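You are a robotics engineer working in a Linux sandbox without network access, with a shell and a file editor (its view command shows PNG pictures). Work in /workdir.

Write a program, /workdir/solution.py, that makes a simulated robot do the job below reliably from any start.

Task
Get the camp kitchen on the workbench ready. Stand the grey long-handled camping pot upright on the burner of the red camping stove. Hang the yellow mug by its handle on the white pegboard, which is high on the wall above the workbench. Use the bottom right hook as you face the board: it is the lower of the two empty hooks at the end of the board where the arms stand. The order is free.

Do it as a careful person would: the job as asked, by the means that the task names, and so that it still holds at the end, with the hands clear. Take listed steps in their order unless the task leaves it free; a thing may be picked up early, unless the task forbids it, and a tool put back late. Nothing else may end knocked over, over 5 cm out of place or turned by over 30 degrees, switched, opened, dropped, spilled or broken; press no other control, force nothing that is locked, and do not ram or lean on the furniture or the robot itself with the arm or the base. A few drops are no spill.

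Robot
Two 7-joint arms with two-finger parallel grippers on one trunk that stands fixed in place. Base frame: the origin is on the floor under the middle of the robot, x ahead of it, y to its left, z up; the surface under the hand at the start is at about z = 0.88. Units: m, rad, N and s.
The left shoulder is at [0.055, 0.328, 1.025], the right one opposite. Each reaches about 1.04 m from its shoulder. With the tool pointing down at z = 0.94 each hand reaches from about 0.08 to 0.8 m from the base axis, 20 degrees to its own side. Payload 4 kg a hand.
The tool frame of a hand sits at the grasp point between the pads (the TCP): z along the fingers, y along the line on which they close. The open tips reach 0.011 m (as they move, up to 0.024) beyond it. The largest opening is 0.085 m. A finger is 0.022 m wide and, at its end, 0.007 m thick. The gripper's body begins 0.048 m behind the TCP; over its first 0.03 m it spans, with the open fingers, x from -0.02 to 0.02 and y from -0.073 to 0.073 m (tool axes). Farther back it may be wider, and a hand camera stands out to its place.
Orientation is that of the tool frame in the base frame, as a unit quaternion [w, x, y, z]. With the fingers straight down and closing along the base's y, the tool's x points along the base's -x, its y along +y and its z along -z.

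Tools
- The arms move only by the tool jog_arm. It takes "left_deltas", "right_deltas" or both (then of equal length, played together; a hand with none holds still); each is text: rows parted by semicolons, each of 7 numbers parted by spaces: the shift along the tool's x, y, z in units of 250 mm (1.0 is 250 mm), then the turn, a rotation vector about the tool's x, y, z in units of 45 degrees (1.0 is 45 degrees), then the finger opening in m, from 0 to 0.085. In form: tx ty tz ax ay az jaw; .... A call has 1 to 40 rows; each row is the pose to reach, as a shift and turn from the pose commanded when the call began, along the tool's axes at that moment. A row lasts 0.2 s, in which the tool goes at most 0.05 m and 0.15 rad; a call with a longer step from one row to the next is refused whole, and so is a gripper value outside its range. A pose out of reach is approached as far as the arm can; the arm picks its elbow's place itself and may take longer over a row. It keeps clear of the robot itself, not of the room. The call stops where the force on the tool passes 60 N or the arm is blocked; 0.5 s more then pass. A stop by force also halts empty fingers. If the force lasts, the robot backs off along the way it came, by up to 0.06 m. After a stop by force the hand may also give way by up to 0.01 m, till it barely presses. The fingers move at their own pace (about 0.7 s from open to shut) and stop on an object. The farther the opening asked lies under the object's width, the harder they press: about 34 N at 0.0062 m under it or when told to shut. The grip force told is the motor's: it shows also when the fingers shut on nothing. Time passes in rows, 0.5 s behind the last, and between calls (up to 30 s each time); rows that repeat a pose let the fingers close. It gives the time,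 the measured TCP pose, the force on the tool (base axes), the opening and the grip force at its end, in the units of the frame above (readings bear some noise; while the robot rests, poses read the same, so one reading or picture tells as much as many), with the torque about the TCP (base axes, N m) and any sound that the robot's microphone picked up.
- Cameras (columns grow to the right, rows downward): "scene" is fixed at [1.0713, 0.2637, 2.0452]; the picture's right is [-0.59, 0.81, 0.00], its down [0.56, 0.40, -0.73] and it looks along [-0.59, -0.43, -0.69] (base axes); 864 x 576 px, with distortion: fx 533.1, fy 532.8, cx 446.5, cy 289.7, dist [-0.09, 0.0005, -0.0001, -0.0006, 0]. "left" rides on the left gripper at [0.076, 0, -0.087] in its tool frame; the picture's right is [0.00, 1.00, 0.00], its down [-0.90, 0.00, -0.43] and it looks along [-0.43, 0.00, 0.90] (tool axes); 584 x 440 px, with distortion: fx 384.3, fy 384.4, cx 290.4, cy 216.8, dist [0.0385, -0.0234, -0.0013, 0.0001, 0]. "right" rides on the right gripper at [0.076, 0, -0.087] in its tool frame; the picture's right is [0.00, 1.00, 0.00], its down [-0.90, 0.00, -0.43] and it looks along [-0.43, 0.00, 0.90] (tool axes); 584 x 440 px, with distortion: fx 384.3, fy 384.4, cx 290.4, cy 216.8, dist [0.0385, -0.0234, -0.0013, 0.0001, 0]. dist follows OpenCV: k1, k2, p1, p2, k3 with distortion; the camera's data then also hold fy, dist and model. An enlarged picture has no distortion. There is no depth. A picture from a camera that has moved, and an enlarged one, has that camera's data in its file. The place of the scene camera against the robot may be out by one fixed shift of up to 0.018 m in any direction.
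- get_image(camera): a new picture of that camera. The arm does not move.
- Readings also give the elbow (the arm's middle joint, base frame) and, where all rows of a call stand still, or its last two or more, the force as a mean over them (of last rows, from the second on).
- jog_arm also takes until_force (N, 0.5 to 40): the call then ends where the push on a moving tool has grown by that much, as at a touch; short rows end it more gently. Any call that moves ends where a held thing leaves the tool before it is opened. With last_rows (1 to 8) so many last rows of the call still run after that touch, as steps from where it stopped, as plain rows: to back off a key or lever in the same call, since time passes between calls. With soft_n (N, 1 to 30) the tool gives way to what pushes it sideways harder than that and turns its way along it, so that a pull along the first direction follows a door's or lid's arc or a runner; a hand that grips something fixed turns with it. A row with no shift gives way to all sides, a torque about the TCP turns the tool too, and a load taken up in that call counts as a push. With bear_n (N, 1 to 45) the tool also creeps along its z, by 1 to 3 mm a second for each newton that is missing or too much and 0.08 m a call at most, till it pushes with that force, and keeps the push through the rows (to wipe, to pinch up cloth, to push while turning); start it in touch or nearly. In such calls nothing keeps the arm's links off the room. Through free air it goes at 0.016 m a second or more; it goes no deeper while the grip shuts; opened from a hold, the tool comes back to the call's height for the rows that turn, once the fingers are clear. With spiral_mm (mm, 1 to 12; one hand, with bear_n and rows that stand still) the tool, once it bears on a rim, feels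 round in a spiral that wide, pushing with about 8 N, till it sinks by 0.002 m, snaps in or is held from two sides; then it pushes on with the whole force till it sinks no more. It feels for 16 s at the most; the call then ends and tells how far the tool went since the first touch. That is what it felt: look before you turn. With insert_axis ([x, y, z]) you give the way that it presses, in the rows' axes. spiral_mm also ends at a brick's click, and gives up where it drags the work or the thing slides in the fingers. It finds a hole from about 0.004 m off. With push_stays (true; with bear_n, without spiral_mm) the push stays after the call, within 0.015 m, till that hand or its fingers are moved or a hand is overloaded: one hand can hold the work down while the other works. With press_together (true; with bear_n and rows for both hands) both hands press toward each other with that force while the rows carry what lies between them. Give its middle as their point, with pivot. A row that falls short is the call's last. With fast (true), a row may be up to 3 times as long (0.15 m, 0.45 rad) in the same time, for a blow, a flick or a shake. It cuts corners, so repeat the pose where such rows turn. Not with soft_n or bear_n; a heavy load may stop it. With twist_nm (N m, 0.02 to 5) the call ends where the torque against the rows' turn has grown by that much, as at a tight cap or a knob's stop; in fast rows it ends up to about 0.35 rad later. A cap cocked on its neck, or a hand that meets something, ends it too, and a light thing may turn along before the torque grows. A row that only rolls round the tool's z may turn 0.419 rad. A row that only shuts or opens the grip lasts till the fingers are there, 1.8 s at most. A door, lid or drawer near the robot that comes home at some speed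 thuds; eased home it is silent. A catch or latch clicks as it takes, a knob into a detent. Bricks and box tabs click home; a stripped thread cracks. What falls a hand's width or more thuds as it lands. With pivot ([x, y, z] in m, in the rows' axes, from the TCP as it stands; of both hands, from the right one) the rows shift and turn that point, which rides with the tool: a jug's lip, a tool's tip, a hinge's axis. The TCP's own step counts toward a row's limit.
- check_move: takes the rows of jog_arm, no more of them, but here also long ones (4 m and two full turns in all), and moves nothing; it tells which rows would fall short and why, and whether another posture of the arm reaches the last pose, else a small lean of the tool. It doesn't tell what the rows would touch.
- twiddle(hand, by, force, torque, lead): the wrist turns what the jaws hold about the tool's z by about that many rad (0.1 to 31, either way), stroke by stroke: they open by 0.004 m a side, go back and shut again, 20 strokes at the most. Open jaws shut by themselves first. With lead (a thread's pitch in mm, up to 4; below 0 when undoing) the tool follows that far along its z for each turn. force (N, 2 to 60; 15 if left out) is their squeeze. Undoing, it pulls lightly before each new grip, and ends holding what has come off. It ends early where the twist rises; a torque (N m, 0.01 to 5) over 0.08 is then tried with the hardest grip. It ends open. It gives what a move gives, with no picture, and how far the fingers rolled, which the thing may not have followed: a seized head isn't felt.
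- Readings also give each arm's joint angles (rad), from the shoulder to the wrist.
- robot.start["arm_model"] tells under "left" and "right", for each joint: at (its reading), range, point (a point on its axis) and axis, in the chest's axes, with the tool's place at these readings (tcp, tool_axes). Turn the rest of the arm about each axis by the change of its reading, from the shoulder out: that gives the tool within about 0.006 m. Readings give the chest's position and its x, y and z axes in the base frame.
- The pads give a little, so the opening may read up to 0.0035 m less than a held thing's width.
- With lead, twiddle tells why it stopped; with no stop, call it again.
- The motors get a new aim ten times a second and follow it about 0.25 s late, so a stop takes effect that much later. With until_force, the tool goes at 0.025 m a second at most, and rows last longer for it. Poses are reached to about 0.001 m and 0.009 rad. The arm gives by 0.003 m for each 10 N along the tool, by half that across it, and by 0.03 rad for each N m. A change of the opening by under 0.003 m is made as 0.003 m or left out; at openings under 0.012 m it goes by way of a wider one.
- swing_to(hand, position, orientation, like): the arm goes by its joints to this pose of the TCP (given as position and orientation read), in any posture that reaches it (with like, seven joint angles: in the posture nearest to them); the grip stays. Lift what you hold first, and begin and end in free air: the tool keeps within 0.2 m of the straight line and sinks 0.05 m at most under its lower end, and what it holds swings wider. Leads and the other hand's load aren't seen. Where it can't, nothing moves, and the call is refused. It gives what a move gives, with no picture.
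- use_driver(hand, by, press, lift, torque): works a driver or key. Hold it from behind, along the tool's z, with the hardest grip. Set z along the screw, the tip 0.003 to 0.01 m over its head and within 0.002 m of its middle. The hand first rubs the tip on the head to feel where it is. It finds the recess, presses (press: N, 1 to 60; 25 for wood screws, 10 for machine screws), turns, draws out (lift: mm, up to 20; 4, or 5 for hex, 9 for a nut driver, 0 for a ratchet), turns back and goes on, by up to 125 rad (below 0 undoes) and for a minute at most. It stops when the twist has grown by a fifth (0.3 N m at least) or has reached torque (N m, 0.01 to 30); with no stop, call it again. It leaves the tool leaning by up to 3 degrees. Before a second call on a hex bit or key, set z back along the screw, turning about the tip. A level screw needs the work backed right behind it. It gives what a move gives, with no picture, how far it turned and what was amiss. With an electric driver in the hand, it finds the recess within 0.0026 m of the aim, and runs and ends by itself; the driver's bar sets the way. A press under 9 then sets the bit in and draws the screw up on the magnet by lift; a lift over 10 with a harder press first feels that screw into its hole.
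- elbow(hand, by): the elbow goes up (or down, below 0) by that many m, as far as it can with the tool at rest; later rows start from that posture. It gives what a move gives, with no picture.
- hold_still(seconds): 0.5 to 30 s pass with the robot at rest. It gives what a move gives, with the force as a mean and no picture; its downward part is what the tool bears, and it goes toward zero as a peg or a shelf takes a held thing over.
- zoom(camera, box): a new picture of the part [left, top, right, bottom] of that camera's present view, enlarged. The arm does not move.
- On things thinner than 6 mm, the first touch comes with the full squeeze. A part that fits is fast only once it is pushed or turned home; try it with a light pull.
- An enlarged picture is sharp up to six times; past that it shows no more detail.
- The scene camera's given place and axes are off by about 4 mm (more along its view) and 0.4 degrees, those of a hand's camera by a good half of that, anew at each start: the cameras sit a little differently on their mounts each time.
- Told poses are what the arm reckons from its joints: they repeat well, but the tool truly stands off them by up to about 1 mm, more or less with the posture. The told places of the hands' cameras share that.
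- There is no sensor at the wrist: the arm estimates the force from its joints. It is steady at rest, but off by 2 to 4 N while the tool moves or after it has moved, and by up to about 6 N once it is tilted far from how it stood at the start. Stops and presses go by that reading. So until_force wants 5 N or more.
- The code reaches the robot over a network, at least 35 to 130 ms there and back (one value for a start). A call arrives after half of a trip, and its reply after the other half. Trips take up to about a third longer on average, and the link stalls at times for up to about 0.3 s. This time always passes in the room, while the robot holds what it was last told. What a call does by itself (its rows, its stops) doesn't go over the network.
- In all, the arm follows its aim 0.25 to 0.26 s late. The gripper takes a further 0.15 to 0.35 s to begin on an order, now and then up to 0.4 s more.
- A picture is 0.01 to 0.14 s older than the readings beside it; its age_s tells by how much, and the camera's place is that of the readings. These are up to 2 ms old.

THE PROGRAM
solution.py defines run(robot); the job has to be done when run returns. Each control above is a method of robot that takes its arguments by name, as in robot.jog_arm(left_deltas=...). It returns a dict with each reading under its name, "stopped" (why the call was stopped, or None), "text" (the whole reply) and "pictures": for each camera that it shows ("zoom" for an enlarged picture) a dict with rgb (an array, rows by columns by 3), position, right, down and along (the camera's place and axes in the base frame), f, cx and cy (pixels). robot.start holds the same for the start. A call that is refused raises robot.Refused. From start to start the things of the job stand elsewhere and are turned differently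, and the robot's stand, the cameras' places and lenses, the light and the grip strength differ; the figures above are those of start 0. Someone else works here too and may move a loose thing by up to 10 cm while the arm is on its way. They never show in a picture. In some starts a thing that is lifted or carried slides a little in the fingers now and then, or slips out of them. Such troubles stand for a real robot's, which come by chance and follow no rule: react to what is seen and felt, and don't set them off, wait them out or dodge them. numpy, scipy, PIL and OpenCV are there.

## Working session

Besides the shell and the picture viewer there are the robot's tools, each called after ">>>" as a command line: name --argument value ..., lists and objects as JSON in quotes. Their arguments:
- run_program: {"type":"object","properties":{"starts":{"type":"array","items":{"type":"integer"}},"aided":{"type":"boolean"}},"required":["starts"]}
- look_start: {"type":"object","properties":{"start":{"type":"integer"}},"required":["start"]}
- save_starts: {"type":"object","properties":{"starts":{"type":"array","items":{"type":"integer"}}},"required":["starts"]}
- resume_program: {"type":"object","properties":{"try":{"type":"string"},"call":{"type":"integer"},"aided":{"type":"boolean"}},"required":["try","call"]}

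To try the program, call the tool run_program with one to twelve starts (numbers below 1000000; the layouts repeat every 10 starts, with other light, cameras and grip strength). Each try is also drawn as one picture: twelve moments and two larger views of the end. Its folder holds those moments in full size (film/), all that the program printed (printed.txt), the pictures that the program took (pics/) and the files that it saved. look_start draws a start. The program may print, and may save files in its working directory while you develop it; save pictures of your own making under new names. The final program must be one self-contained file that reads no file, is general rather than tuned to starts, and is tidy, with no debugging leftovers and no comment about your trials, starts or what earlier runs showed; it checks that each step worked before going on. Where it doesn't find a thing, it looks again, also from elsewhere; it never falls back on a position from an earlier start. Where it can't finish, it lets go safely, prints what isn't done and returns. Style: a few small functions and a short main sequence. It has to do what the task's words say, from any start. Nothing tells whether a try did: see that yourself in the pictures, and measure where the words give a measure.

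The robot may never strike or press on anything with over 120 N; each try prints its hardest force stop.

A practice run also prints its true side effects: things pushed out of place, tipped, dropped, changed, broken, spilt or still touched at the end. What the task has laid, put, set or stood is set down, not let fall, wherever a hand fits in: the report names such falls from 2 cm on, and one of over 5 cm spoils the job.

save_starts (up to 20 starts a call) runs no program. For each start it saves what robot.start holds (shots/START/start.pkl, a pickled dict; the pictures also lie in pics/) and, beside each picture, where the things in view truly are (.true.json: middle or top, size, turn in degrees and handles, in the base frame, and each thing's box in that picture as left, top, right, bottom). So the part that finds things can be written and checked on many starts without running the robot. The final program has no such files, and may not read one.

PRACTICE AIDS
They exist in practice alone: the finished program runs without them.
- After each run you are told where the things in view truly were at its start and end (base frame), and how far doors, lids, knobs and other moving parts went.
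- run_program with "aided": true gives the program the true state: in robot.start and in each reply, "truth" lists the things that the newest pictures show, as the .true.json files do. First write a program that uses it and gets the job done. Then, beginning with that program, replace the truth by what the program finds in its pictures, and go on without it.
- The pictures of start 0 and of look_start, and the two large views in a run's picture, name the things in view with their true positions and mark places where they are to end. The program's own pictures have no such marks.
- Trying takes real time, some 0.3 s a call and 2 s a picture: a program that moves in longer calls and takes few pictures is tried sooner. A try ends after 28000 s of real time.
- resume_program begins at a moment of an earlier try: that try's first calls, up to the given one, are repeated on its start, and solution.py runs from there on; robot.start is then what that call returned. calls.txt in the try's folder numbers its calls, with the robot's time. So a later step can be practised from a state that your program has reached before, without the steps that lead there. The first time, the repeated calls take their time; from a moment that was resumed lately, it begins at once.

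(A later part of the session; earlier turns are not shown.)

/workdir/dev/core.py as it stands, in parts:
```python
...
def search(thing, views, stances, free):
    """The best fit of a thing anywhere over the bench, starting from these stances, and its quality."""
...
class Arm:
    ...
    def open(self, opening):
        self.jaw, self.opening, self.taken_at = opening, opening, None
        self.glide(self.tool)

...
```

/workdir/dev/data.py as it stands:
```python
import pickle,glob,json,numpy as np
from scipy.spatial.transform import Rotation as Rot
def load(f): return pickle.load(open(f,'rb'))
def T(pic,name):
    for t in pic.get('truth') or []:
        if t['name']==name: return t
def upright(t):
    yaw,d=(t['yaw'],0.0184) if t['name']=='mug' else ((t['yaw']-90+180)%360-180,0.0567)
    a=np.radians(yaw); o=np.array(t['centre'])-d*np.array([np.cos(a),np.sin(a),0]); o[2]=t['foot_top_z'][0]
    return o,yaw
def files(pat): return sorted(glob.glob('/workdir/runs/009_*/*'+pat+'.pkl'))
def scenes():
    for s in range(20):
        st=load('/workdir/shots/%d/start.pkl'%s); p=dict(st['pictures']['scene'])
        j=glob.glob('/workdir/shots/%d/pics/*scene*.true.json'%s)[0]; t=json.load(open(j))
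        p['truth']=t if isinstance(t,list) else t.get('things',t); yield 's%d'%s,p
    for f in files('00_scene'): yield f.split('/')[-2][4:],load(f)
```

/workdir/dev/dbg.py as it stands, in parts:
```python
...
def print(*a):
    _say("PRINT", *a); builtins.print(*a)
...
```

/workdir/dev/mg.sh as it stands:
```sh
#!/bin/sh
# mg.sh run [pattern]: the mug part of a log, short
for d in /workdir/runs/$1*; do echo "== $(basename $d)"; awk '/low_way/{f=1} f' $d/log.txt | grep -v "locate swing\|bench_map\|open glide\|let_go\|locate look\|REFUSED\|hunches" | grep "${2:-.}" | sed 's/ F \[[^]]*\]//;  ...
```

```bash
cd /workdir; for s in 22 23 41; do echo == $s; grep -A12 "plan in stand_pot" runs/023_start$s/log.txt | grep "take glide\|stand_pot\|set_down\|shut" | tail -5 | sed 's/ F \[[^]]*\]//; s/, /,/g; s/mug\[[^t]*t0//' | cut -c1-200;  grep "follow_burner ->" runs/023_start$s/log.txt; done; W=150 sh dev/mg.sh 023_start41 "plan\|!!\|recognise\|STOP\|thread\|hangs" 80
```

```text
== 22
   #29 t81 take glide (0.4096 -0.1337 0.9738 y-34 t180) w 0.0395 q [-1.8,-0.7,-1.6,1.7,-0.7,1.4,-0.3] e-0.06 pot[0.424,-0.17,0.923] y110.0 t0  
   #31 t84 take glide (0.4090 -0.1339 0.9386 y-34 t180) w 0.0395 q [-1.8,-0.7,-1.7,1.8,-0.8,1.3,-0.3] e-0.04 pot[0.424,-0.17,0.923] y110.0 t0  
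   #32 t85 shut glide (0.4088 -0.1348 0.9399 y-34 t179) w 0.0031 q [-1.8,-0.8,-1.7,1.8,-0.8,1.3,-0.3] e-0.04 pot[0.426,-0.167,0.924] y110.0 t1  
   #33 t86 take glide (0.4091 -0.1342 0.9536 y-34 t179) w 0.0029 q [-1.8,-0.7,-1.7,1.8,-0.8,1.4,-0.3] e-0.05 pot[0.427,-0.166,0.937] y110.0 t4  
   #34 t93 stand_pot glide (0.4507 -0.4436 1.0796 y76 t180) w 0.0029 q [-2.7,-0.4,-2.0,1.5,-0.4,1.5,2.0] e-0.25 pot[0.474,-0.42,1.032] y-140.0 t8  
refine in follow_burner -> (0.5153 -0.4611 0.9847 y60 t0) 0.39
refine in follow_burner -> (0.5153 -0.4612 0.9847 y60 t0) 0.39
== 23
   #29 t78 take glide (0.4850 -0.1586 0.9685 y-106 t180) w 0.0402 q [-2.1,-0.8,-1.8,1.5,-0.8,1.5,-1.5] e-0.06 pot[0.474,-0.12,0.923] y110.0 t0  
   #31 t80 take glide (0.4848 -0.1584 0.9342 y-106 t180) w 0.0402 q [-2.1,-0.8,-1.8,1.6,-0.8,1.4,-1.5] e-0.05 pot[0.474,-0.12,0.923] y110.0 t0  
   #32 t82 shut glide (0.4841 -0.1579 0.9348 y-106 t179) w 0.0031 q [-2.1,-0.8,-1.8,1.6,-0.8,1.4,-1.5] e-0.05 pot[0.477,-0.121,0.924] y110.0 t0  
   #33 t83 take glide (0.4842 -0.1576 0.9488 y-106 t180) w 0.0027 q [-2.1,-0.8,-1.8,1.6,-0.8,1.4,-1.5] e-0.06 pot[0.477,-0.121,0.937] y110.0 t4  
   #34 t91 stand_pot glide (0.5191 -0.3605 1.0759 y44 t180) w 0.0027 q [-2.7,-0.5,-2.3,1.3,-0.3,1.5,1.2] e-0.24 pot[0.507,-0.396,1.057] y-100.0 t4  MOVED  stove [0.0,-0.004,0.0] MOVED nister [0.0,-0.0
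refine in follow_burner -> (0.5645 -0.4139 0.9843 y180 t0) 0.31
refine in follow_burner -> (0.5652 -0.4141 0.9843 y180 t0) 0.33
== 41
   #30 t79 take glide (0.4375 -0.1586 0.9724 y-106 t180) w 0.0399 q [-1.9,-0.7,-1.7,1.7,-0.7,1.4,-1.5] e-0.06 pot[0.424,-0.12,0.923] y110.0 t0  
   #32 t81 take glide (0.4360 -0.1581 0.9377 y-106 t180) w 0.0399 q [-1.9,-0.8,-1.7,1.8,-0.8,1.3,-1.5] e-0.05 pot[0.424,-0.12,0.923] y110.0 t0  
   #33 t83 shut glide (0.4356 -0.1575 0.9383 y-106 t179) w 0.003 q [-1.9,-0.8,-1.7,1.7,-0.8,1.4,-1.5] e-0.05 pot[0.427,-0.121,0.924] y111.0 t0  
   #34 t84 take glide (0.4360 -0.1576 0.9525 y-106 t180) w 0.0027 q [-1.9,-0.8,-1.7,1.7,-0.8,1.4,-1.5] e-0.05 pot[0.428,-0.121,0.936] y111.0 t4  
   #35 t92 stand_pot glide (0.4698 -0.3626 1.0763 y44 t179) w 0.0027 q [-2.6,-0.4,-2.2,1.5,-0.3,1.5,1.2] e-0.24 pot[0.457,-0.398,1.057] y-100.0 t4  MOVED  stove [0.0,-0.002,0.0] MOVED nister [0.0,-0.0
refine in follow_burner -> (0.5177 -0.4128 0.9851 y-180 t0) 0.33
refine in follow_burner -> (0.5178 -0.4128 0.9851 y-180 t0) 0.35
== 023_start41
plan in carry_low -> (-.038 -.004 .089 y-90 t160) (.402 -.140 .880 y-120 t0)
recognise in locate -> (.755 -.135 .888 y-88 t0) .45
recognise in locate -> (.755 -.135 .888 y-89 t0) .46
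plan in carry_low -> (-.038 -.003 .089 y-90 t165) (.402 -.140 .880 y-120 t0)
#94 t266 set_down glide (.419 -.106 .973 y150 t165) w0068 e-.12 mug[.395,-.157,.929] y-118.0 t2 MOVED  stove [.0,-.002,.0] MOVED nister [.0,-.003,.0] 
recognise in locate -> (.406 -.140 .879 y-117 t0) .69
recognise in locate -> (.406 -.140 .878 y-117 t0) .67
plan in carry_low -> (.000 .000 .075 y180 t160) (.402 -.140 .880 y-15 t0)
#114 t328 set_down glide (.402 -.140 .953 y165 t160) w079 e-.20 mug[.42,-.145,.928] y-14.0 t0 MOVED nister [.0,-.003,.0] MOVED  stove [.0,-.002,.0] ST
recognise in locate -> (.403 -.141 .879 y-13 t0) .69
recognise in locate -> (.403 -.141 .878 y-13 t0) .67
#132 t378 hang_mug glide (.402 -.142 1.1209 y117 t120) w0695 e-.11 mug[.473,-.086,.911] y-5.0 t89 MOVED nister [.0,-.003,.0] MOVED  stove [.0,-.002,.0
recognise in locate -> (.430 -.100 .911 y-51 t87) .58
recognise in locate -> (.506 -.042 .924 y-47 t98) .58
#150 t429 hang_mug glide (.448 -.087 1.0192 y44 t141) w0213 e-.17 mug[.471,-.09,.911] y-46.0 t89 MOVED  stove [.0,-.002,.0] MOVED nister [.0,-.003,.0]
recognise in locate -> (.427 -.110 .917 y-46 t89) .66
recognise in locate -> (.427 -.110 .915 y-45 t89) .63
plan in carry_low -> (.000 .000 .050 y50 t90) (.402 -.188 .921 y-0 t90)
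#170 t483 set_down glide (.402 -.138 .919 y-90 t170) w0787 e-.14 mug[.418,-.143,.912] y-1.0 t90 MOVED nister [.0,-.003,.0] MOVED  stove [.0,-.002,.0] 
recognise in locate -> (.402 -.187 .914 y-0 t88) .66
recognise in locate -> (.402 -.187 .913 y0 t88) .64
plan in carry_low -> (.000 .000 .075 y50 t140) (.422 -.140 .880 y-30 t0)
#188 t532 carry_low glide (.424 -.100 .984 y57 t154) w0654 e-.04 mug[.451,-.077,.911] y-8.0 t89 MOVED  stove [.0,-.002,.0] MOVED nister [.0,-.003,.0] 
recognise in locate -> (.431 -.118 .911 y-7 t89) .63
recognise in locate -> (.431 -.120 .910 y-6 t87) .64
plan in carry_low -> (.000 .000 .075 y50 t120) (.402 -.140 .880 y-75 t0)
#203 t575 take glide (.439 -.045 .915 y75 t151) w0851 e.01 mug[.452,-.077,.91] y-7.0 t89 MOVED  stove [.0,-.002,.0] MOVED nister [.0,-.003,.0] STOP  4
recognise in locate -> (.431 -.120 .913 y-7 t88) .68
recognise in locate -> (.431 -.120 .911 y-7 t88) .66
plan in carry_low -> (.000 .000 .050 y50 t90) (.402 -.188 .921 y-0 t90)
#223 t623 set_down glide (.402 -.138 .915 y-90 t170) w0783 e-.08 mug[.418,-.143,.911] y1.0 t89 MOVED nister [.0,-.003,.0] MOVED  stove [.0,-.002,.0] S
recognise in locate -> (.404 -.189 .914 y2 t89) .66
recognise in locate -> (.404 -.189 .913 y1 t89) .63
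plan in carry_low -> (.000 .000 .075 y-130 t145) (.402 -.140 .880 y-30 t0)
#243 t672 set_down glide (.402 -.139 .958 y-160 t145) w0802 e-.25 mug[.415,-.15,.929] y-29.0 t1 MOVED nister [.0,-.003,.0] MOVED  stove [.0,-.002,.0] 
recognise in locate -> (.400 -.141 .880 y-28 t0) .70
recognise in locate -> (.400 -.141 .879 y-28 t0) .68
#261 t720 hang_mug glide (.398 -.143 1.1050 y102 t120) w0027 e-.01 mug[.405,-.142,.928] y-26.0 t0 MOVED nister [.0,-.003,.0] MOVED  stove [.0,-.002,.0
recognise in locate -> (.389 -.134 .879 y-24 t0) .67
recognise in locate -> (.389 -.134 .878 y-25 t0) .66
#279 t767 hang_mug glide (.388 -.133 1.1033 y106 t120) w0692 e-.02 mug[.388,-.144,.928] y-25.0 t0 MOVED nister [.0,-.003,.0] MOVED  stove [.0,-.002,.0
recognise in locate -> (.372 -.136 .879 y-24 t0) .66
recognise in locate -> (.372 -.136 .878 y-24 t0) .64
#297 t813 hang_mug glide (.370 -.137 1.1141 y107 t120) w0232 e-.08 mug[.368,-.144,.928] y-22.0 t0 MOVED nister [.0,-.003,.0] MOVED  stove [.0,-.002,.0
recognise in locate -> (.351 -.137 .879 y-21 t0) .64
recognise in locate -> (.351 -.137 .878 y-21 t0) .63
#315 t857 hang_mug glide (.350 -.137 1.1183 y109 t120) w0308 e-.09 mug[.436,-.095,.911] y-6.0 t89 MOVED nister [.0,-.003,.0] MOVED  stove [.0,-.002,.0
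recognise in locate -> (.391 -.102 .911 y-60 t88) .53
recognise in locate -> (.475 -.056 .924 y-56 t98) .56
#336 t911 thread_mug swing (.608 -.447 1.5378 y30 t81) w0775 e-.13 mug[.63,-.454,1.554] y-97.0 t90 
#337 pic 86 thread_mug grip_now mug[.629,-.455,1.554] y-98.0 t90
#338 t912 thread_mug glide (.608 -.452 1.5387 y30 t81) w0775 e-.13 mug[.63,-.459,1.554] y-97.0 t90 
#339 t914 thread_mug glide (.608 -.481 1.5344 y30 t81) w0775 e-.14 mug[.63,-.487,1.55] y-97.0 t90 
#340 t916 thread_mug glide (.609 -.504 1.5250 y30 t81) w0775 e-.14 mug[.632,-.511,1.541] y-97.0 t90 
#341 t918 thread_mug glide (.609 -.523 1.5079 y30 t81) w0775 e-.14 mug[.631,-.53,1.524] y-97.0 t90 
#342 t920 thread_mug glide (.609 -.568 1.4990 y24 t56) w0775 e-.14 mug[.631,-.565,1.516] y136.0 t87 
#343 t923 thread_mug glide (.608 -.568 1.4932 y24 t56) w0775 e-.14 mug[.63,-.566,1.51] y139.0 t87 STOP  11 : touch
thread_mug in <genexpr> -> True
#347 pic 87 hangs look mug[.627,-.563,1.509] y-29.0 t91
refine in hangs -> (.677 -.560 1.4838 y-11 t85) .54
hangs in hang_mug -> True
recognise in locate -> (.516 -.407 .982 y170 t0) .61
recognise in locate -> (.516 -.406 .982 y170 t0) .56
```

```bash
cd /workdir; cat dev/show.py; ls runs/023_start33/ | sed -n 20,32p; python3 dev/show.py /tmp/a.png 2 584 runs/023_start33/23_*.pkl runs/023_start33/28_*.pkl runs/023_start33/26_*.pkl runs/023_start33/29_*.pkl
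```

```text
import sys,pickle,cv2,numpy as np
out,cols,w=sys.argv[1],int(sys.argv[2]),int(sys.argv[3])
ims=[]
for f in sys.argv[4:]:
    im=pickle.load(open(f,'rb'))['rgb'][...,::-1].copy() if f.endswith('pkl') else cv2.imread(f)
    h=int(w*0.75); s=min(w/im.shape[1],h/im.shape[0]); im=cv2.resize(im,None,fx=s,fy=s,interpolation=cv2.INTER_AREA)
    c=np.zeros((h,w,3),np.uint8); c[:im.shape[0],:im.shape[1]]=im[:h,:w]
    cv2.putText(c,'/'.join(f.split('/')[-2:])[-32:-4],(3,13),0,0.45,(255,0,255),1); ims.append(c)
while len(ims)%cols: ims.append(np.zeros_like(ims[0]))
cv2.imwrite(out,np.vstack([np.hstack(ims[i:i+cols]) for i in range(0,len(ims),cols)]))
19_take_look.pkl
20_take_look.pkl
21_locate_look.pkl
22_locate_look.pkl
23_follow_burner_look.pkl
24_take_look.pkl
25_take_look.pkl
26_locate_look.pkl
27_locate_look.pkl
28_follow_burner_look.pkl
29_locate_look.pkl
30_locate_hunches.pkl
31_locate_look.pkl
```

```bash
cd /workdir; cat dev/t21.py; grep -n "pic .* locate look" runs/023_start41/log.txt | cut -c1-120 | sed -n '15,20p;35,42p'
```

```text
exec(open('/workdir/dev/tj.py').read())
d='/workdir/runs/'+sys.argv[1]; a=FakeArm(d); ns=[int(x) for x in sys.argv[2:]]
views=[a.at(n).look() for n in ns[:2]]
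M,q=recognise(MUG,views); print(M[:3,3],q)
ims=[];ev=[]
for n in ns[1:]:
    v=a.at(n).look(); im=cv2.undistort(a.p['rgb'],v.K,np.array(a.p['dist']))[...,::-1].copy()
    cs,_=cv2.findContours(v.paint(MUG,M),cv2.RETR_LIST,cv2.CHAIN_APPROX_NONE); cv2.drawContours(im,cs,-1,(255,0,255),1)
    e=cv2.cvtColor(np.uint8(v.evidence(yellow)*200+55*v.clear),cv2.COLOR_GRAY2BGR); cv2.drawContours(e,cs,-1,(255,0,255),1)
    ims.append(im); ev.append(e); print(n,refine(MUG,[v],M,SLID)[1],[Match(MUG,[v],M[:3,3],w).quality(M) for w in (.003,.008,.02)])
tile(ims+ev,len(ims),400)
179:   #138 pic 42 locate look pot[0.458, -0.397, 1.026] y-100.0 t0 mug[0.473, -0.086, 0.911] y-50.0 t89 MOVED nister [0
182:   #140 pic 43 locate look pot[0.458, -0.397, 1.026] y-100.0 t0 mug[0.473, -0.086, 0.911] y-50.0 t89 MOVED  stove [0
202:   #156 pic 46 locate look pot[0.458, -0.397, 1.026] y-100.0 t0 mug[0.471, -0.09, 0.911] y-46.0 t89 MOVED  stove [0.
205:   #158 pic 47 locate look pot[0.458, -0.397, 1.026] y-100.0 t0 mug[0.471, -0.09, 0.911] y-46.0 t89 MOVED  stove [0.
228:   #176 pic 50 locate look pot[0.458, -0.397, 1.026] y-100.0 t0 mug[0.417, -0.142, 0.911] y0.0 t89 MOVED nister [0.0
231:   #178 pic 51 locate look pot[0.458, -0.397, 1.026] y-100.0 t0 mug[0.417, -0.142, 0.911] y0.0 t89 MOVED nister [0.0
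421:   #321 pic 82 locate look pot[0.458, -0.397, 1.026] y-100.0 t0 mug[0.436, -0.095, 0.911] y-60.0 t89 MOVED nister [0
424:   #323 pic 83 locate look pot[0.458, -0.397, 1.026] y-100.0 t0 mug[0.436, -0.095, 0.911] y-60.0 t89 MOVED  stove [0
459:   #350 pic 88 locate look pot[0.458, -0.397, 1.026] y-100.0 t0 mug[0.627, -0.563, 1.509] y-29.0 t91 MOVED  stove [0
462:   #352 pic 89 locate look pot[0.458, -0.397, 1.026] y-100.0 t0 mug[0.627, -0.563, 1.509] y-29.0 t91 MOVED  stove [0
```

View /tmp/a.png

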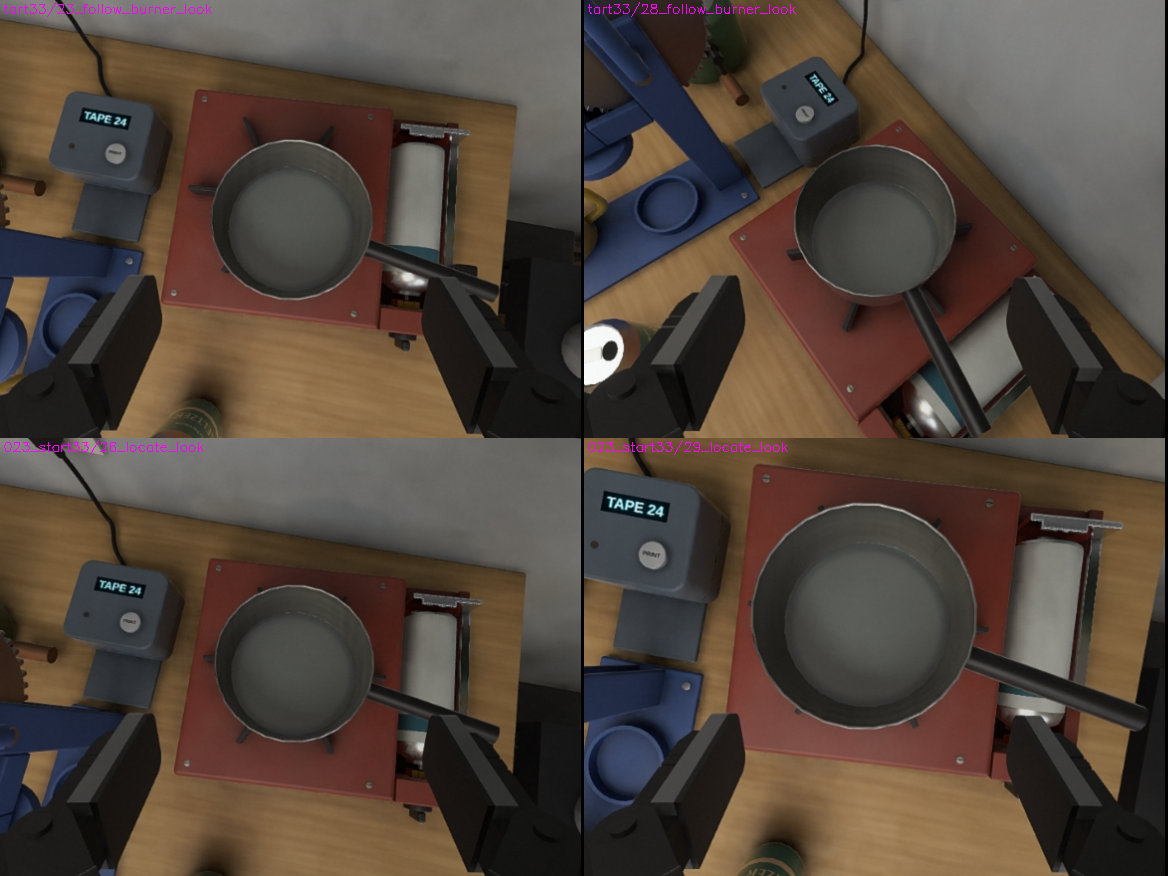

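```bash
cd /workdir; cat dev/tj.py; python3 dev/t21.py 023_start41 42 43 42; cp /tmp/b.png /tmp/b1.png; python3 dev/t21.py 023_start41 82 83 82;  python3 -c "
import cv2,numpy as np
a,b=cv2.imread('/tmp/b1.png'),cv2.imread('/tmp/b.png'); cv2.imwrite('/tmp/a.png',np.hstack([a,b]))"
```

```text
import sys; sys.path.insert(0,'/workdir/dev')
from data import *
exec(open('/workdir/dev/core.py').read())
import re
np.set_printoptions(precision=2,suppress=True,linewidth=200)
def tile(ims,cols,w=480,out='/tmp/b.png'):
    ims=[cv2.resize(i,(w,w*3//4),interpolation=cv2.INTER_AREA) for i in ims]
    while len(ims)%cols: ims.append(ims[0]*0)
    cv2.imwrite(out,np.vstack([np.hstack(ims[i:i+cols]) for i in range(0,len(ims),cols)]))
class FakeArm(Arm):
    def __init__(s,d):
        s.jaw,s.opening,s.taken_at=OPEN,OPEN,None; s.surveys,s.failed_grips,s.places=[],[],defaultdict(list); s.d=d; s.tops={}
        m=re.search(r'refine in calibrate -> \((\S+) (\S+) (\S+)',open(d+'/log.txt').read())
        s.camera_shift=-np.array([float(x) for x in m.groups()])
    def at(s,n):
        s.p=load(glob.glob(s.d+'/%02d_*.pkl'%n)[0]); s.tool=pose(*s.p['tool']); s.width=s.p['width']; return s
    def picture(s,box=None): return s.p
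    def upto(s,n):
        for f in sorted(glob.glob(s.d+'/*_locate_look.pkl')):
            k=int(f.split('/')[-1].split('_')[0])
            if k<=n:
                v=s.at(k).look()
                for name,th in (('camping pot',POT),('mug',MUG)):
                    t=T(s.p,name)
                    if t and t['tilt']<3: o,y=upright(t); v.without(th,pose(o)@turn(Z,y))
                s.survey(v)
        return s
[ 0.51 -0.04  0.92] 0.5806753214718613
43 0.6079351399876528 [np.float64(0.5926270837470949), np.float64(0.7115777834459768), np.float64(0.729070731441189)]
42 0.568551876864672 [np.float64(0.5437518871250463), np.float64(0.667419229725082), np.float64(0.6683629304127884)]
[ 0.48 -0.06  0.92] 0.5609978881888079
83 0.6290303186881173 [np.float64(0.6161927041581121), np.float64(0.7402475305796783), np.float64(0.7667432550483838)]
82 0.5120640005130532 [np.float64(0.48502157084170916), np.float64(0.5929641671695202), np.float64(0.5853520418911257)]
```

View /tmp/a.png

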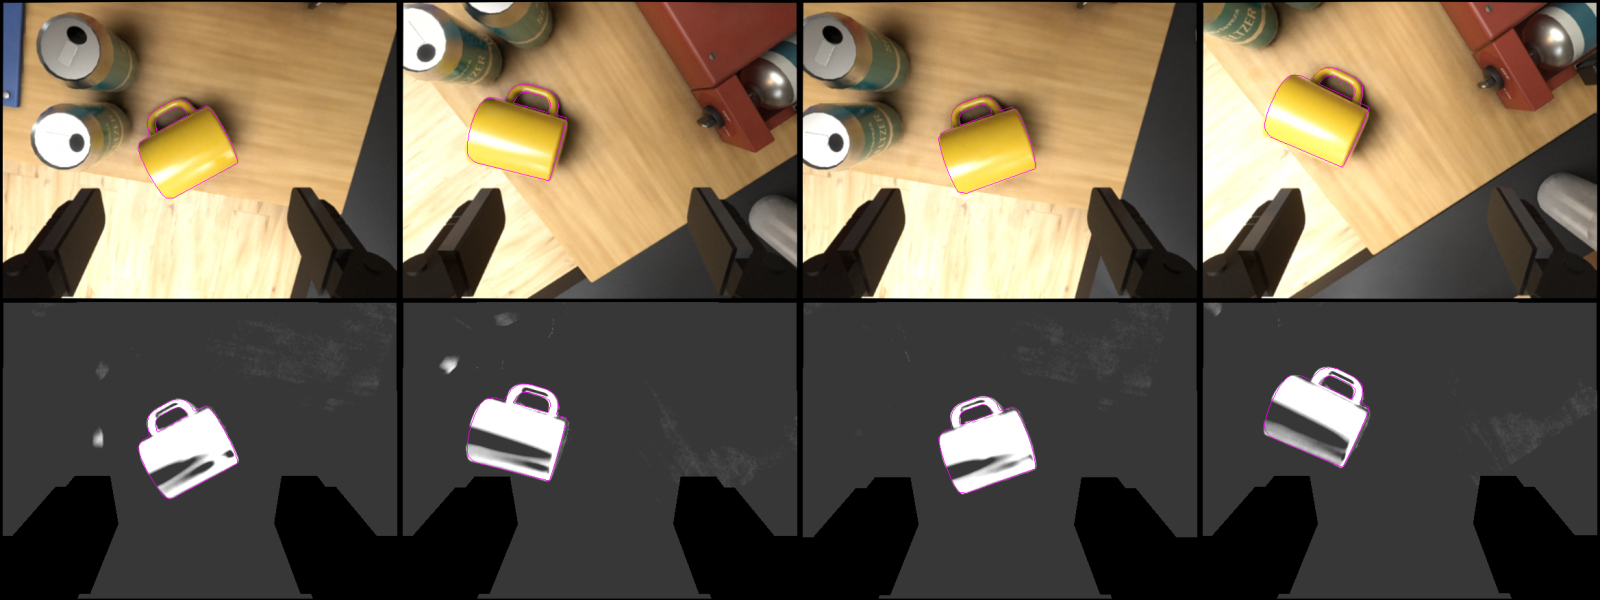

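```bash
cd /workdir; cat > dev/slide.py <<'E'
import re,glob,numpy as np,sys
for d in sorted(glob.glob('/workdir/runs/0[12]*')):
    try: L=open(d+'/log.txt').read().split('\n')
    except: continue
    held=None; out=[]
    for l in L:
        m=re.match(r'\s+#(\d+) t(\d+) (\w+) (\w+) \((\S+) (\S+) (\S+) y(\S+) t(\S+)\) w (\S+)',l)
        if not m: continue
        tool=np.array([float(m.group(i)) for i in (5,6,7)]); w=float(m.group(10))
        th={k:(np.array(eval(a)),float(t)) for k,a,t in re.findall(r'(pot|mug)(\[[^]]*\]) y\S+ t(\d+)',l)}
        if m.group(3)=='shut':
            k=min(th,key=lambda k:np.linalg.norm(th[k][0]-tool)) if th else None
            held=(k,th[k][0]-tool,w) if k else None
            if held: out.append('\n  %s%s:'%(k,'P' if w<.02 else 'O'))
        elif m.group(3) in('open',): held=None
        elif held and held[0] in th:
            r=th[held[0]][0]-tool
            if 'left' in l.split('STOP')[-1] and 'STOP' in l or w<0.001 or (held[2]>.02 and w<.07): out.append('OUT(%s)'%m.group(3)[:6]); held=None
            elif m.group(3) not in('thread_mug','set_down'): out.append('%s%+d/w%.1f'%(m.group(3)[:4],round((r[2]-held[1][2])*1000),(w-held[2])*1000))
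    s=' '.join(out)
    if 'OUT' in s or re.search(r'(stan|take|carr)-[1-9]\d',s): print(d[-11:],s.replace('\n','|'))
E
python3 dev/slide.py | cut -c1-900
```

```text
/017_start3 |  potP: move-2/w0.0 move-4/w0.0 |  mugO: carr-1/w0.0 OUT(carry_)
018_start22 |  potP: take+0/w-0.2 stan-1/w-0.2 back+2/w-0.2 back-1/w-0.2 |  potP: take-14/w0.2 OUT(stand_) |  potP: take-1/w-0.2 OUT(stand_) |  potP: take-12/w0.0 stan-20/w0.0 back-22/w0.0 back-39/w0.0 |  potP: take-2/w-0.2 stan-7/w-0.2 |  potP: take-1/w0.0 stan+0/w0.0 |  potP: take-1/w0.0 stan-32/w0.2 back-35/w0.0 |  potP: take+0/w0.0 stan+0/w0.0 |  mugO: take-1/w-0.2 move-2/w-0.2 back-1/w-0.2 back-3/w-0.8 |  mugP: take+0/w0.0 move-6/w-0.8 |  mugO: take+0/w0.0 hang+0/w0.0 hang+13/w0.0 hang+44/w0.0
018_start23 |  potP: take-1/w-0.8 stan-17/w-0.8 |  mugP: take-1/w0.0 move+0/w0.0 |  mugO: take+0/w0.0 hang-1/w0.0 hang+15/w0.0 hang+38/w0.0
019_start22 |  potP: take-2/w0.0 stan-16/w0.0 |  mugO: take-1/w0.0 OUT(move_m)
019_start27 |  potP: take-1/w-0.3 stan-9/w-0.3 |  mugO: take+0/w0.0 move-1/w0.0 swin+0/w0.0 |  mugO: take-14/w-0.3 hang-14/w-0.3 hang+3/w-0.3 hang+40/w-0.3
019_start33 |  potP: take-1/w0.0 stan-1/w0.0 |  mugP: take-1/w0.0 move-1/w0.0 move-1/w0.0 |  mugO: take+0/w0.0 OUT(hang_m) |  mugO: take+0/w0.0 OUT(hang_m) |  mugO: take-1/w0.0 OUT(move_m)
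019_start41 |  potP: take-1/w-0.7 OUT(stand_) |  potP: take+0/w-0.3 stan-6/w-0.3 |  mugO: take-1/w0.0 move-1/w0.0 swin-5/w0.0 |  mugO: take-1/w0.0 hang-7/w-0.8 hang+12/w-0.8 hang+40/w-0.8
019_start42 |  potP: take-13/w-0.2 stan-19/w-0.2 |  mugO: take+0/w0.0 move-10/w-0.7 swin-14/w-0.7 |  mugO: take-1/w0.0 hang+0/w0.0 swin+12/w-0.2 hang+41/w-0.2
022_start22 |  potP: take-1/w0.0 OUT(stand_) |  potP: take-1/w-0.2 stan-8/w-0.2 |  mugP: take-1/w0.0 carr-1/w-0.5 carr-2/w-0.5 |  mugO: take-1/w0.0 carr-1/w0.0 |  mugO: take+0/w0.0 OUT(hang_m)
022_start33 |  potP: take+0/w0.0 OUT(stand_) |  potP: take-1/w0.0 OUT(stand_) |  potP: take-1/w0.0 stan-8/w0.0 |  mugP: take-1/w0.0 carr-14/w-1.6 carr-16/w-1.9 |  mugO: take-16/w0.0 carr-16/w0.0 |  mugO: take-1/w0.0 OUT(hang_m) |  mugO: take+0/w0.0 hang-1/w0.0 hang+19/w0.0 hang+43/w0.0
023_start22 |  potP: take-1/w-0.2 stan-32/w-0.2 |  mugP: take-1/w0.0 carr-4/w-0.8 carr-4/w-0.8 |  mugO: take-1/w0.0 carr-1/w-0.7 |  mugO: take+0/w0.0 hang+0/w0.0 swin+20/w0.0 hang+44/w-0.3
023_start23 |  potP: take-1/w-0.4 stan-8/w-0.4 |  mugP: take-12/w-0.8 carr-36/w-4.7 carr-35/w-5.1 |  mugO: take-1/w0.0 carr-1/w0.0 |  mugO: take-16/w0.0 hang-21/w0.0 hang+4/w0.0 hang+37/w0.0
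023_start33 |  potP: take-1/w0.0 OUT(stand_) |  potP: take-15/w2.2 stan-33/w0.3 |  potP: take+0/w0.0 stan+0/w0.0 |  mugO: take+0/w0.0 carr+0/w0.0 |  mugO: take-1/w0.0 carr-30/w1.2 |  mugO: take+0/w0.0 carr+0/w0.0 |  mugO: take-1/w0.0 carr+0/w0.0 |  mugO: take-1/w0.0 carr-30/w-0.7 |  mugO: take+0/w0.0 carr-1/w0.0 |  mugO: take+0/w0.0 carr-7/w0.0 |  mugO: take+0/w0.0 carr-1/w0.0 |  mugO: take-1/w0.0 carr-2/w0.0 carr-1/w0.0 back-3/w0.0 back+3/w-0.3 |  mugO: take+0/w0.0 carr-2/w0.0 carr-1/w0.0 back-2/w0.0 back+2/w0.0 |  mugO: take+0/w0.0 carr-3/w0.0 swin-4/w0.0 back-5/w0.0 swin+0/w0.0 |  mugO: take+0/w0.0 OUT(carry_) |  mugO: take+0/w0.0 carr-3/w-1.5 carr-5/w-1.5 carr-5/w-1.5 back-6/w-1.5 back-7/w-1.2 |  mugO: take-1/w-1.5 carr-1/w-1.5 carr-3/w-1.5 carr-2/w-1.5 back-5/w-1.5 back+0/w-1.5
023_start41 |  potP: take-2/w-0.3 stan-5/w-0.3 |  mugP: take+0/w0.0 carr-2/w0.0 carr-2/w0.0 |  mugO: take-1/w0.0 carr+0/w0.0 |  mugO: take+0/w0.0 OUT(hang_m) |  mugO: take-14/w-0.4 OUT(hang_m) |  mugO: take-1/w0.0 carr-1/w0.0 |  mugO: take+0/w0.0 OUT(carry_) |  mugO: take+1/w0.0 carr-1/w-0.4 |  mugO: take-2/w0.0 carr-24/w0.0 |  mugO: take+0/w0.0 OUT(hang_m) |  mugO: take+0/w0.0 OUT(hang_m) |  mugO: take+0/w0.0 OUT(hang_m) |  mugO: take-1/w0.0 OUT(hang_m) |  mugO: take+0/w0.0 hang+0/w0.0 hang+10/w0.0 swin+19/w0.0
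```

```bash
cd /workdir; awk '/low_way/{f=1} f' runs/023_start22/log.txt | grep -v "pic\|locate\|refine in take" | sed 's/ F \[[^]]*\]//; s/, /,/g; s/pot\[[^t]*t0//; s/stopped in row.*//' | tail -48 | cut -c1-165
```

```text
   #76 t215 let_go glide (0.4098 -0.1467 1.0320 y135 t160) w 0.04 q [-1.5,-0.6,-1.6,1.7,-0.3,1.2,2.2] e-0.10  mug[0.4,-0.209,0.928] y-118.0 t0 
   #77 t216 let_go glide (0.4115 -0.1468 1.1198 y135 t160) w 0.04 q [-1.5,-0.5,-1.6,1.5,-0.2,1.4,2.2] e-0.12  mug[0.4,-0.209,0.928] y-118.0 t0 
   #78 t218 open glide (0.4117 -0.1467 1.1198 y135 t160) w 0.0848 q [-1.5,-0.5,-1.6,1.5,-0.2,1.4,2.2] e-0.12  mug[0.4,-0.209,0.928] y-118.0 t0 
low_way 2 366 409,-194,-119
plan in carry_low -> (0.0000 0.0000 0.0750 y150 t160) (0.4007 -0.1912 0.8800 y-15 t0)
   #83 t244 open glide (0.4114 -0.2036 1.1358 y-80 t165) w 0.0848 q [-1.7,-0.6,-1.5,1.4,-0.3,1.7,-1.2] e-0.10  mug[0.4,-0.209,0.928] y-118.0 t0 
   #84 t250 take swing (0.4269 -0.1835 1.1205 y31 t160) w 0.0848 q [-2.3,-0.6,-2.2,1.1,-0.3,2.0,0.5] e-0.15  mug[0.4,-0.209,0.928] y-118.0 t0 
   #85 t255 take glide (0.4264 -0.1830 1.0123 y32 t160) w 0.0848 q [-2.3,-0.6,-2.2,1.4,-0.3,1.7,0.6] e-0.13  mug[0.4,-0.209,0.928] y-118.0 t0 
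   #87 t256 take glide (0.4191 -0.1872 0.9881 y32 t160) w 0.0848 q [-2.3,-0.6,-2.3,1.4,-0.3,1.6,0.6] e-0.13  mug[0.4,-0.209,0.928] y-118.0 t0 
   #89 t259 take glide (0.4089 -0.1941 0.9560 y31 t160) w 0.0848 q [-2.2,-0.6,-2.2,1.5,-0.3,1.5,0.6] e-0.12  mug[0.4,-0.209,0.928] y-118.0 t0 
   #90 t261 shut glide (0.4096 -0.1942 0.9566 y31 t160) w 0.0803 q [-2.2,-0.6,-2.2,1.5,-0.3,1.5,0.6] e-0.12  mug[0.401,-0.211,0.928] y-118.0 t0 
   #91 t262 take glide (0.4092 -0.1940 0.9713 y31 t160) w 0.0803 q [-2.2,-0.6,-2.2,1.5,-0.3,1.5,0.6] e-0.12  mug[0.401,-0.21,0.942] y-118.0 t0 
   #92 t268 carry_low glide (0.4008 -0.1915 0.9897 y135 t160) w 0.0796 q [-2.0,-0.2,-2.5,1.9,0.2,1.0,1.7] e-0.24  mug[0.418,-0.197,0.96] y-18.0 t1 
   #93 t269 set_down glide (0.4014 -0.1912 0.9899 y135 t160) w 0.0796 q [-2.0,-0.2,-2.5,1.9,0.2,1.0,1.7] e-0.24  mug[0.419,-0.197,0.96] y-18.0 t1 
   #94 t272 set_down glide (0.4010 -0.1915 0.9575 y135 t160) w 0.0796 q [-2.0,-0.3,-2.5,2.0,0.3,0.9,1.7] e-0.22  mug[0.418,-0.197,0.928] y-18.0 t0 STOP 
   #95 t274 open glide (0.4011 -0.1914 0.9576 y135 t160) w 0.0853 q [-2.0,-0.3,-2.5,2.0,0.3,0.9,1.7] e-0.22  mug[0.418,-0.197,0.928] y-18.0 t0 
   #96 t276 let_go glide (0.3854 -0.1769 1.0135 y135 t160) w 0.0853 q [-1.9,-0.2,-2.5,1.9,0.3,1.1,1.6] e-0.25  mug[0.418,-0.197,0.928] y-18.0 t0 
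   #97 t277 let_go glide (0.3874 -0.1763 1.1206 y135 t160) w 0.0853 q [-1.9,-0.1,-2.5,1.6,0.3,1.4,1.7] e-0.29  mug[0.418,-0.197,0.928] y-18.0 t0 
   #98 t278 open glide (0.3873 -0.1763 1.1203 y135 t160) w 0.0853 q [-1.9,-0.1,-2.5,1.6,0.3,1.4,1.7] e-0.28  mug[0.418,-0.197,0.928] y-18.0 t0 
   #103 t299 open glide (0.4030 -0.2018 1.1356 y-80 t165) w 0.0853 q [-1.7,-0.6,-1.5,1.4,-0.3,1.7,-1.3] e-0.10  mug[0.418,-0.197,0.928] y-18.0 t0 
   REFUSED swing_to ['take','swing'] it found no way there; nothing moved
   #104 t305 swing glide (0.3804 -0.1447 1.1204 y113 t120) w 0.0853 q [-1.6,-0.6,-2.4,1.5,0.6,1.7,1.1] e-0.10  mug[0.418,-0.197,0.928] y-18.0 t0 
   #105 t312 take glide (0.3810 -0.1452 0.9856 y113 t120) w 0.0853 q [-1.7,-0.7,-2.5,1.7,0.5,1.4,0.9] e-0.04  mug[0.418,-0.197,0.928] y-18.0 t0 
   #107 t314 take glide (0.3900 -0.1642 0.9738 y113 t120) w 0.0853 q [-1.7,-0.7,-2.5,1.7,0.5,1.3,0.9] e-0.04  mug[0.418,-0.197,0.928] y-18.0 t0 
   #109 t316 take glide (0.4011 -0.1925 0.9557 y113 t120) w 0.0853 q [-1.7,-0.8,-2.5,1.8,0.5,1.2,0.9] e-0.04  mug[0.418,-0.197,0.928] y-18.0 t0 
   #110 t318 shut glide (0.4012 -0.1923 0.9560 y112 t120) w 0.0796 q [-1.7,-0.8,-2.5,1.8,0.5,1.2,0.9] e-0.04  mug[0.419,-0.197,0.928] y-18.0 t0 
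   #111 t319 take glide (0.4014 -0.1925 0.9704 y113 t120) w 0.0796 q [-1.7,-0.7,-2.4,1.8,0.5,1.3,0.9] e-0.05  mug[0.419,-0.197,0.942] y-18.0 t0 
   #112 t321 hang_mug glide (0.4012 -0.1931 1.1203 y113 t120) w 0.0796 q [-1.7,-0.5,-2.4,1.6,0.6,1.6,1.1] e-0.12  mug[0.418,-0.198,1.092] y-18.0 t0 
   REFUSED swing_to ['hang_mug','swing'] it found no way there; nothing moved
   #113 t323 swing glide (0.4751 -0.2610 1.2602 y46 t102) w 0.0796 q [-1.6,-0.4,-2.1,1.6,1.0,1.4,0.5] e-0.16  mug[0.507,-0.267,1.252] y-32.0 t45 
   #114 t326 hang_mug swing (0.5504 -0.3297 1.4004 y30 t81) w 0.0793 q [-2.0,-0.4,-2.4,1.5,1.5,1.4,-0.1] e-0.18  mug[0.579,-0.335,1.416] y-86.0 t89 
   #115 t330 thread_mug swing (0.6067 -0.4992 1.5381 y30 t81) w 0.0793 q [-2.2,-0.5,-1.6,1.1,0.8,0.7,0.5] e-0.14  mug[0.633,-0.506,1.554] y-88.0 t90 
refine in grip_now -> (0.0680 0.0000 0.0384 y114 t122) 0.76
   #117 t331 thread_mug glide (0.6045 -0.5035 1.5397 y33 t82) w 0.0793 q [-2.1,-0.5,-1.6,1.2,0.8,0.6,0.5] e-0.15  mug[0.631,-0.508,1.555] y-84.0 t89 
   #118 t333 thread_mug glide (0.6037 -0.5327 1.5354 y32 t81) w 0.0793 q [-2.2,-0.5,-1.6,1.2,0.8,0.6,0.4] e-0.16  mug[0.63,-0.538,1.551] y-85.0 t89 
   #119 t335 thread_mug glide (0.6039 -0.5562 1.5259 y32 t82) w 0.0793 q [-2.2,-0.5,-1.5,1.3,0.8,0.5,0.4] e-0.16  mug[0.63,-0.561,1.542] y-85.0 t89 
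   #120 t336 thread_mug glide (0.6039 -0.5750 1.5081 y32 t82) w 0.0793 q [-2.2,-0.5,-1.5,1.3,0.9,0.4,0.4] e-0.16  mug[0.631,-0.58,1.524] y-85.0 t89 
   #121 t339 thread_mug glide (0.6043 -0.6196 1.5011 y26 t57) w 0.0793 q [-2.7,-1.3,-0.8,1.7,0.4,-0.6,0.1] e-0.17  mug[0.631,-0.616,1.517] y30.0 t87 
   #122 t342 thread_mug glide (0.6048 -0.6194 1.4937 y26 t57) w 0.0793 q [-2.7,-1.3,-0.8,1.7,0.4,-0.6,0.1] e-0.17  mug[0.631,-0.616,1.51] y28.0 t87 STOP 
thread_mug in <genexpr> -> True
   #123 t343 open glide (0.6037 -0.6199 1.4940 y26 t57) w 0.0853 q [-2.7,-1.3,-0.8,1.7,0.4,-0.6,0.1] e-0.17  mug[0.635,-0.614,1.509] y-176.0 t92 
   #124 t345 hang_mug glide (0.5882 -0.6003 1.4775 y26 t57) w 0.0853 q [-2.7,-1.3,-0.8,1.8,0.4,-0.6,0.1] e-0.14  mug[0.635,-0.614,1.509] y-168.0 t92 
   #125 t347 hang_mug glide (0.5446 -0.5482 1.4345 y26 t57) w 0.0853 q [-2.5,-1.4,-0.8,2.0,0.4,-0.7,0.1] e-0.09  mug[0.635,-0.614,1.509] y-168.0 t92 
refine in hangs -> (0.6778 -0.6054 1.4869 y-12 t89) 0.46
hangs in hang_mug -> True
   #127 t352 hang_mug swing (0.5425 -0.4231 1.4070 y28 t65) w 0.0853 q [-1.8,-0.7,-1.5,1.9,1.8,0.8,-0.6] e-0.07  mug[0.635,-0.614,1.509] y-168.0 t92 
   #128 t354 hang_mug swing (0.5404 -0.3001 1.3797 y29 t73) w 0.0853 q [-1.7,-0.7,-1.8,1.6,1.4,1.2,-0.2] e-0.07  mug[0.635,-0.614,1.509] y-168.0 t92 
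refine in follow_burner -> (0.5153 -0.4612 0.9847 y60 t0) 0.39
```

```bash
cd /workdir; ls runs/023_start22/ | grep "grip_now\|hangs\|measure"; ls runs/023_start22/film; python3 dev/show.py /tmp/a.png 3 500 runs/023_start22/*grip_now*.pkl runs/023_start22/*hangs*.pkl runs/023_start22/02_*.pkl runs/023_start41/*grip_now*.pkl runs/023_start41/*hangs*.pkl runs/023_start23/*grip_now*.pkl
```

```text
03_find_hook_measure_hook.pkl
04_find_hook_measure_hook.pkl
05_find_hook_measure_hook.pkl
06_find_hook_measure_hook.pkl
35_thread_mug_grip_now.pkl
36_hangs_look.pkl
00_0s.png
01_24s.png
02_48s.png
03_66s.png
04_85s.png
05_113s.png
06_141s.png
07_172s.png
08_215s.png
09_257s.png
10_330s.png
11_371s.png
```

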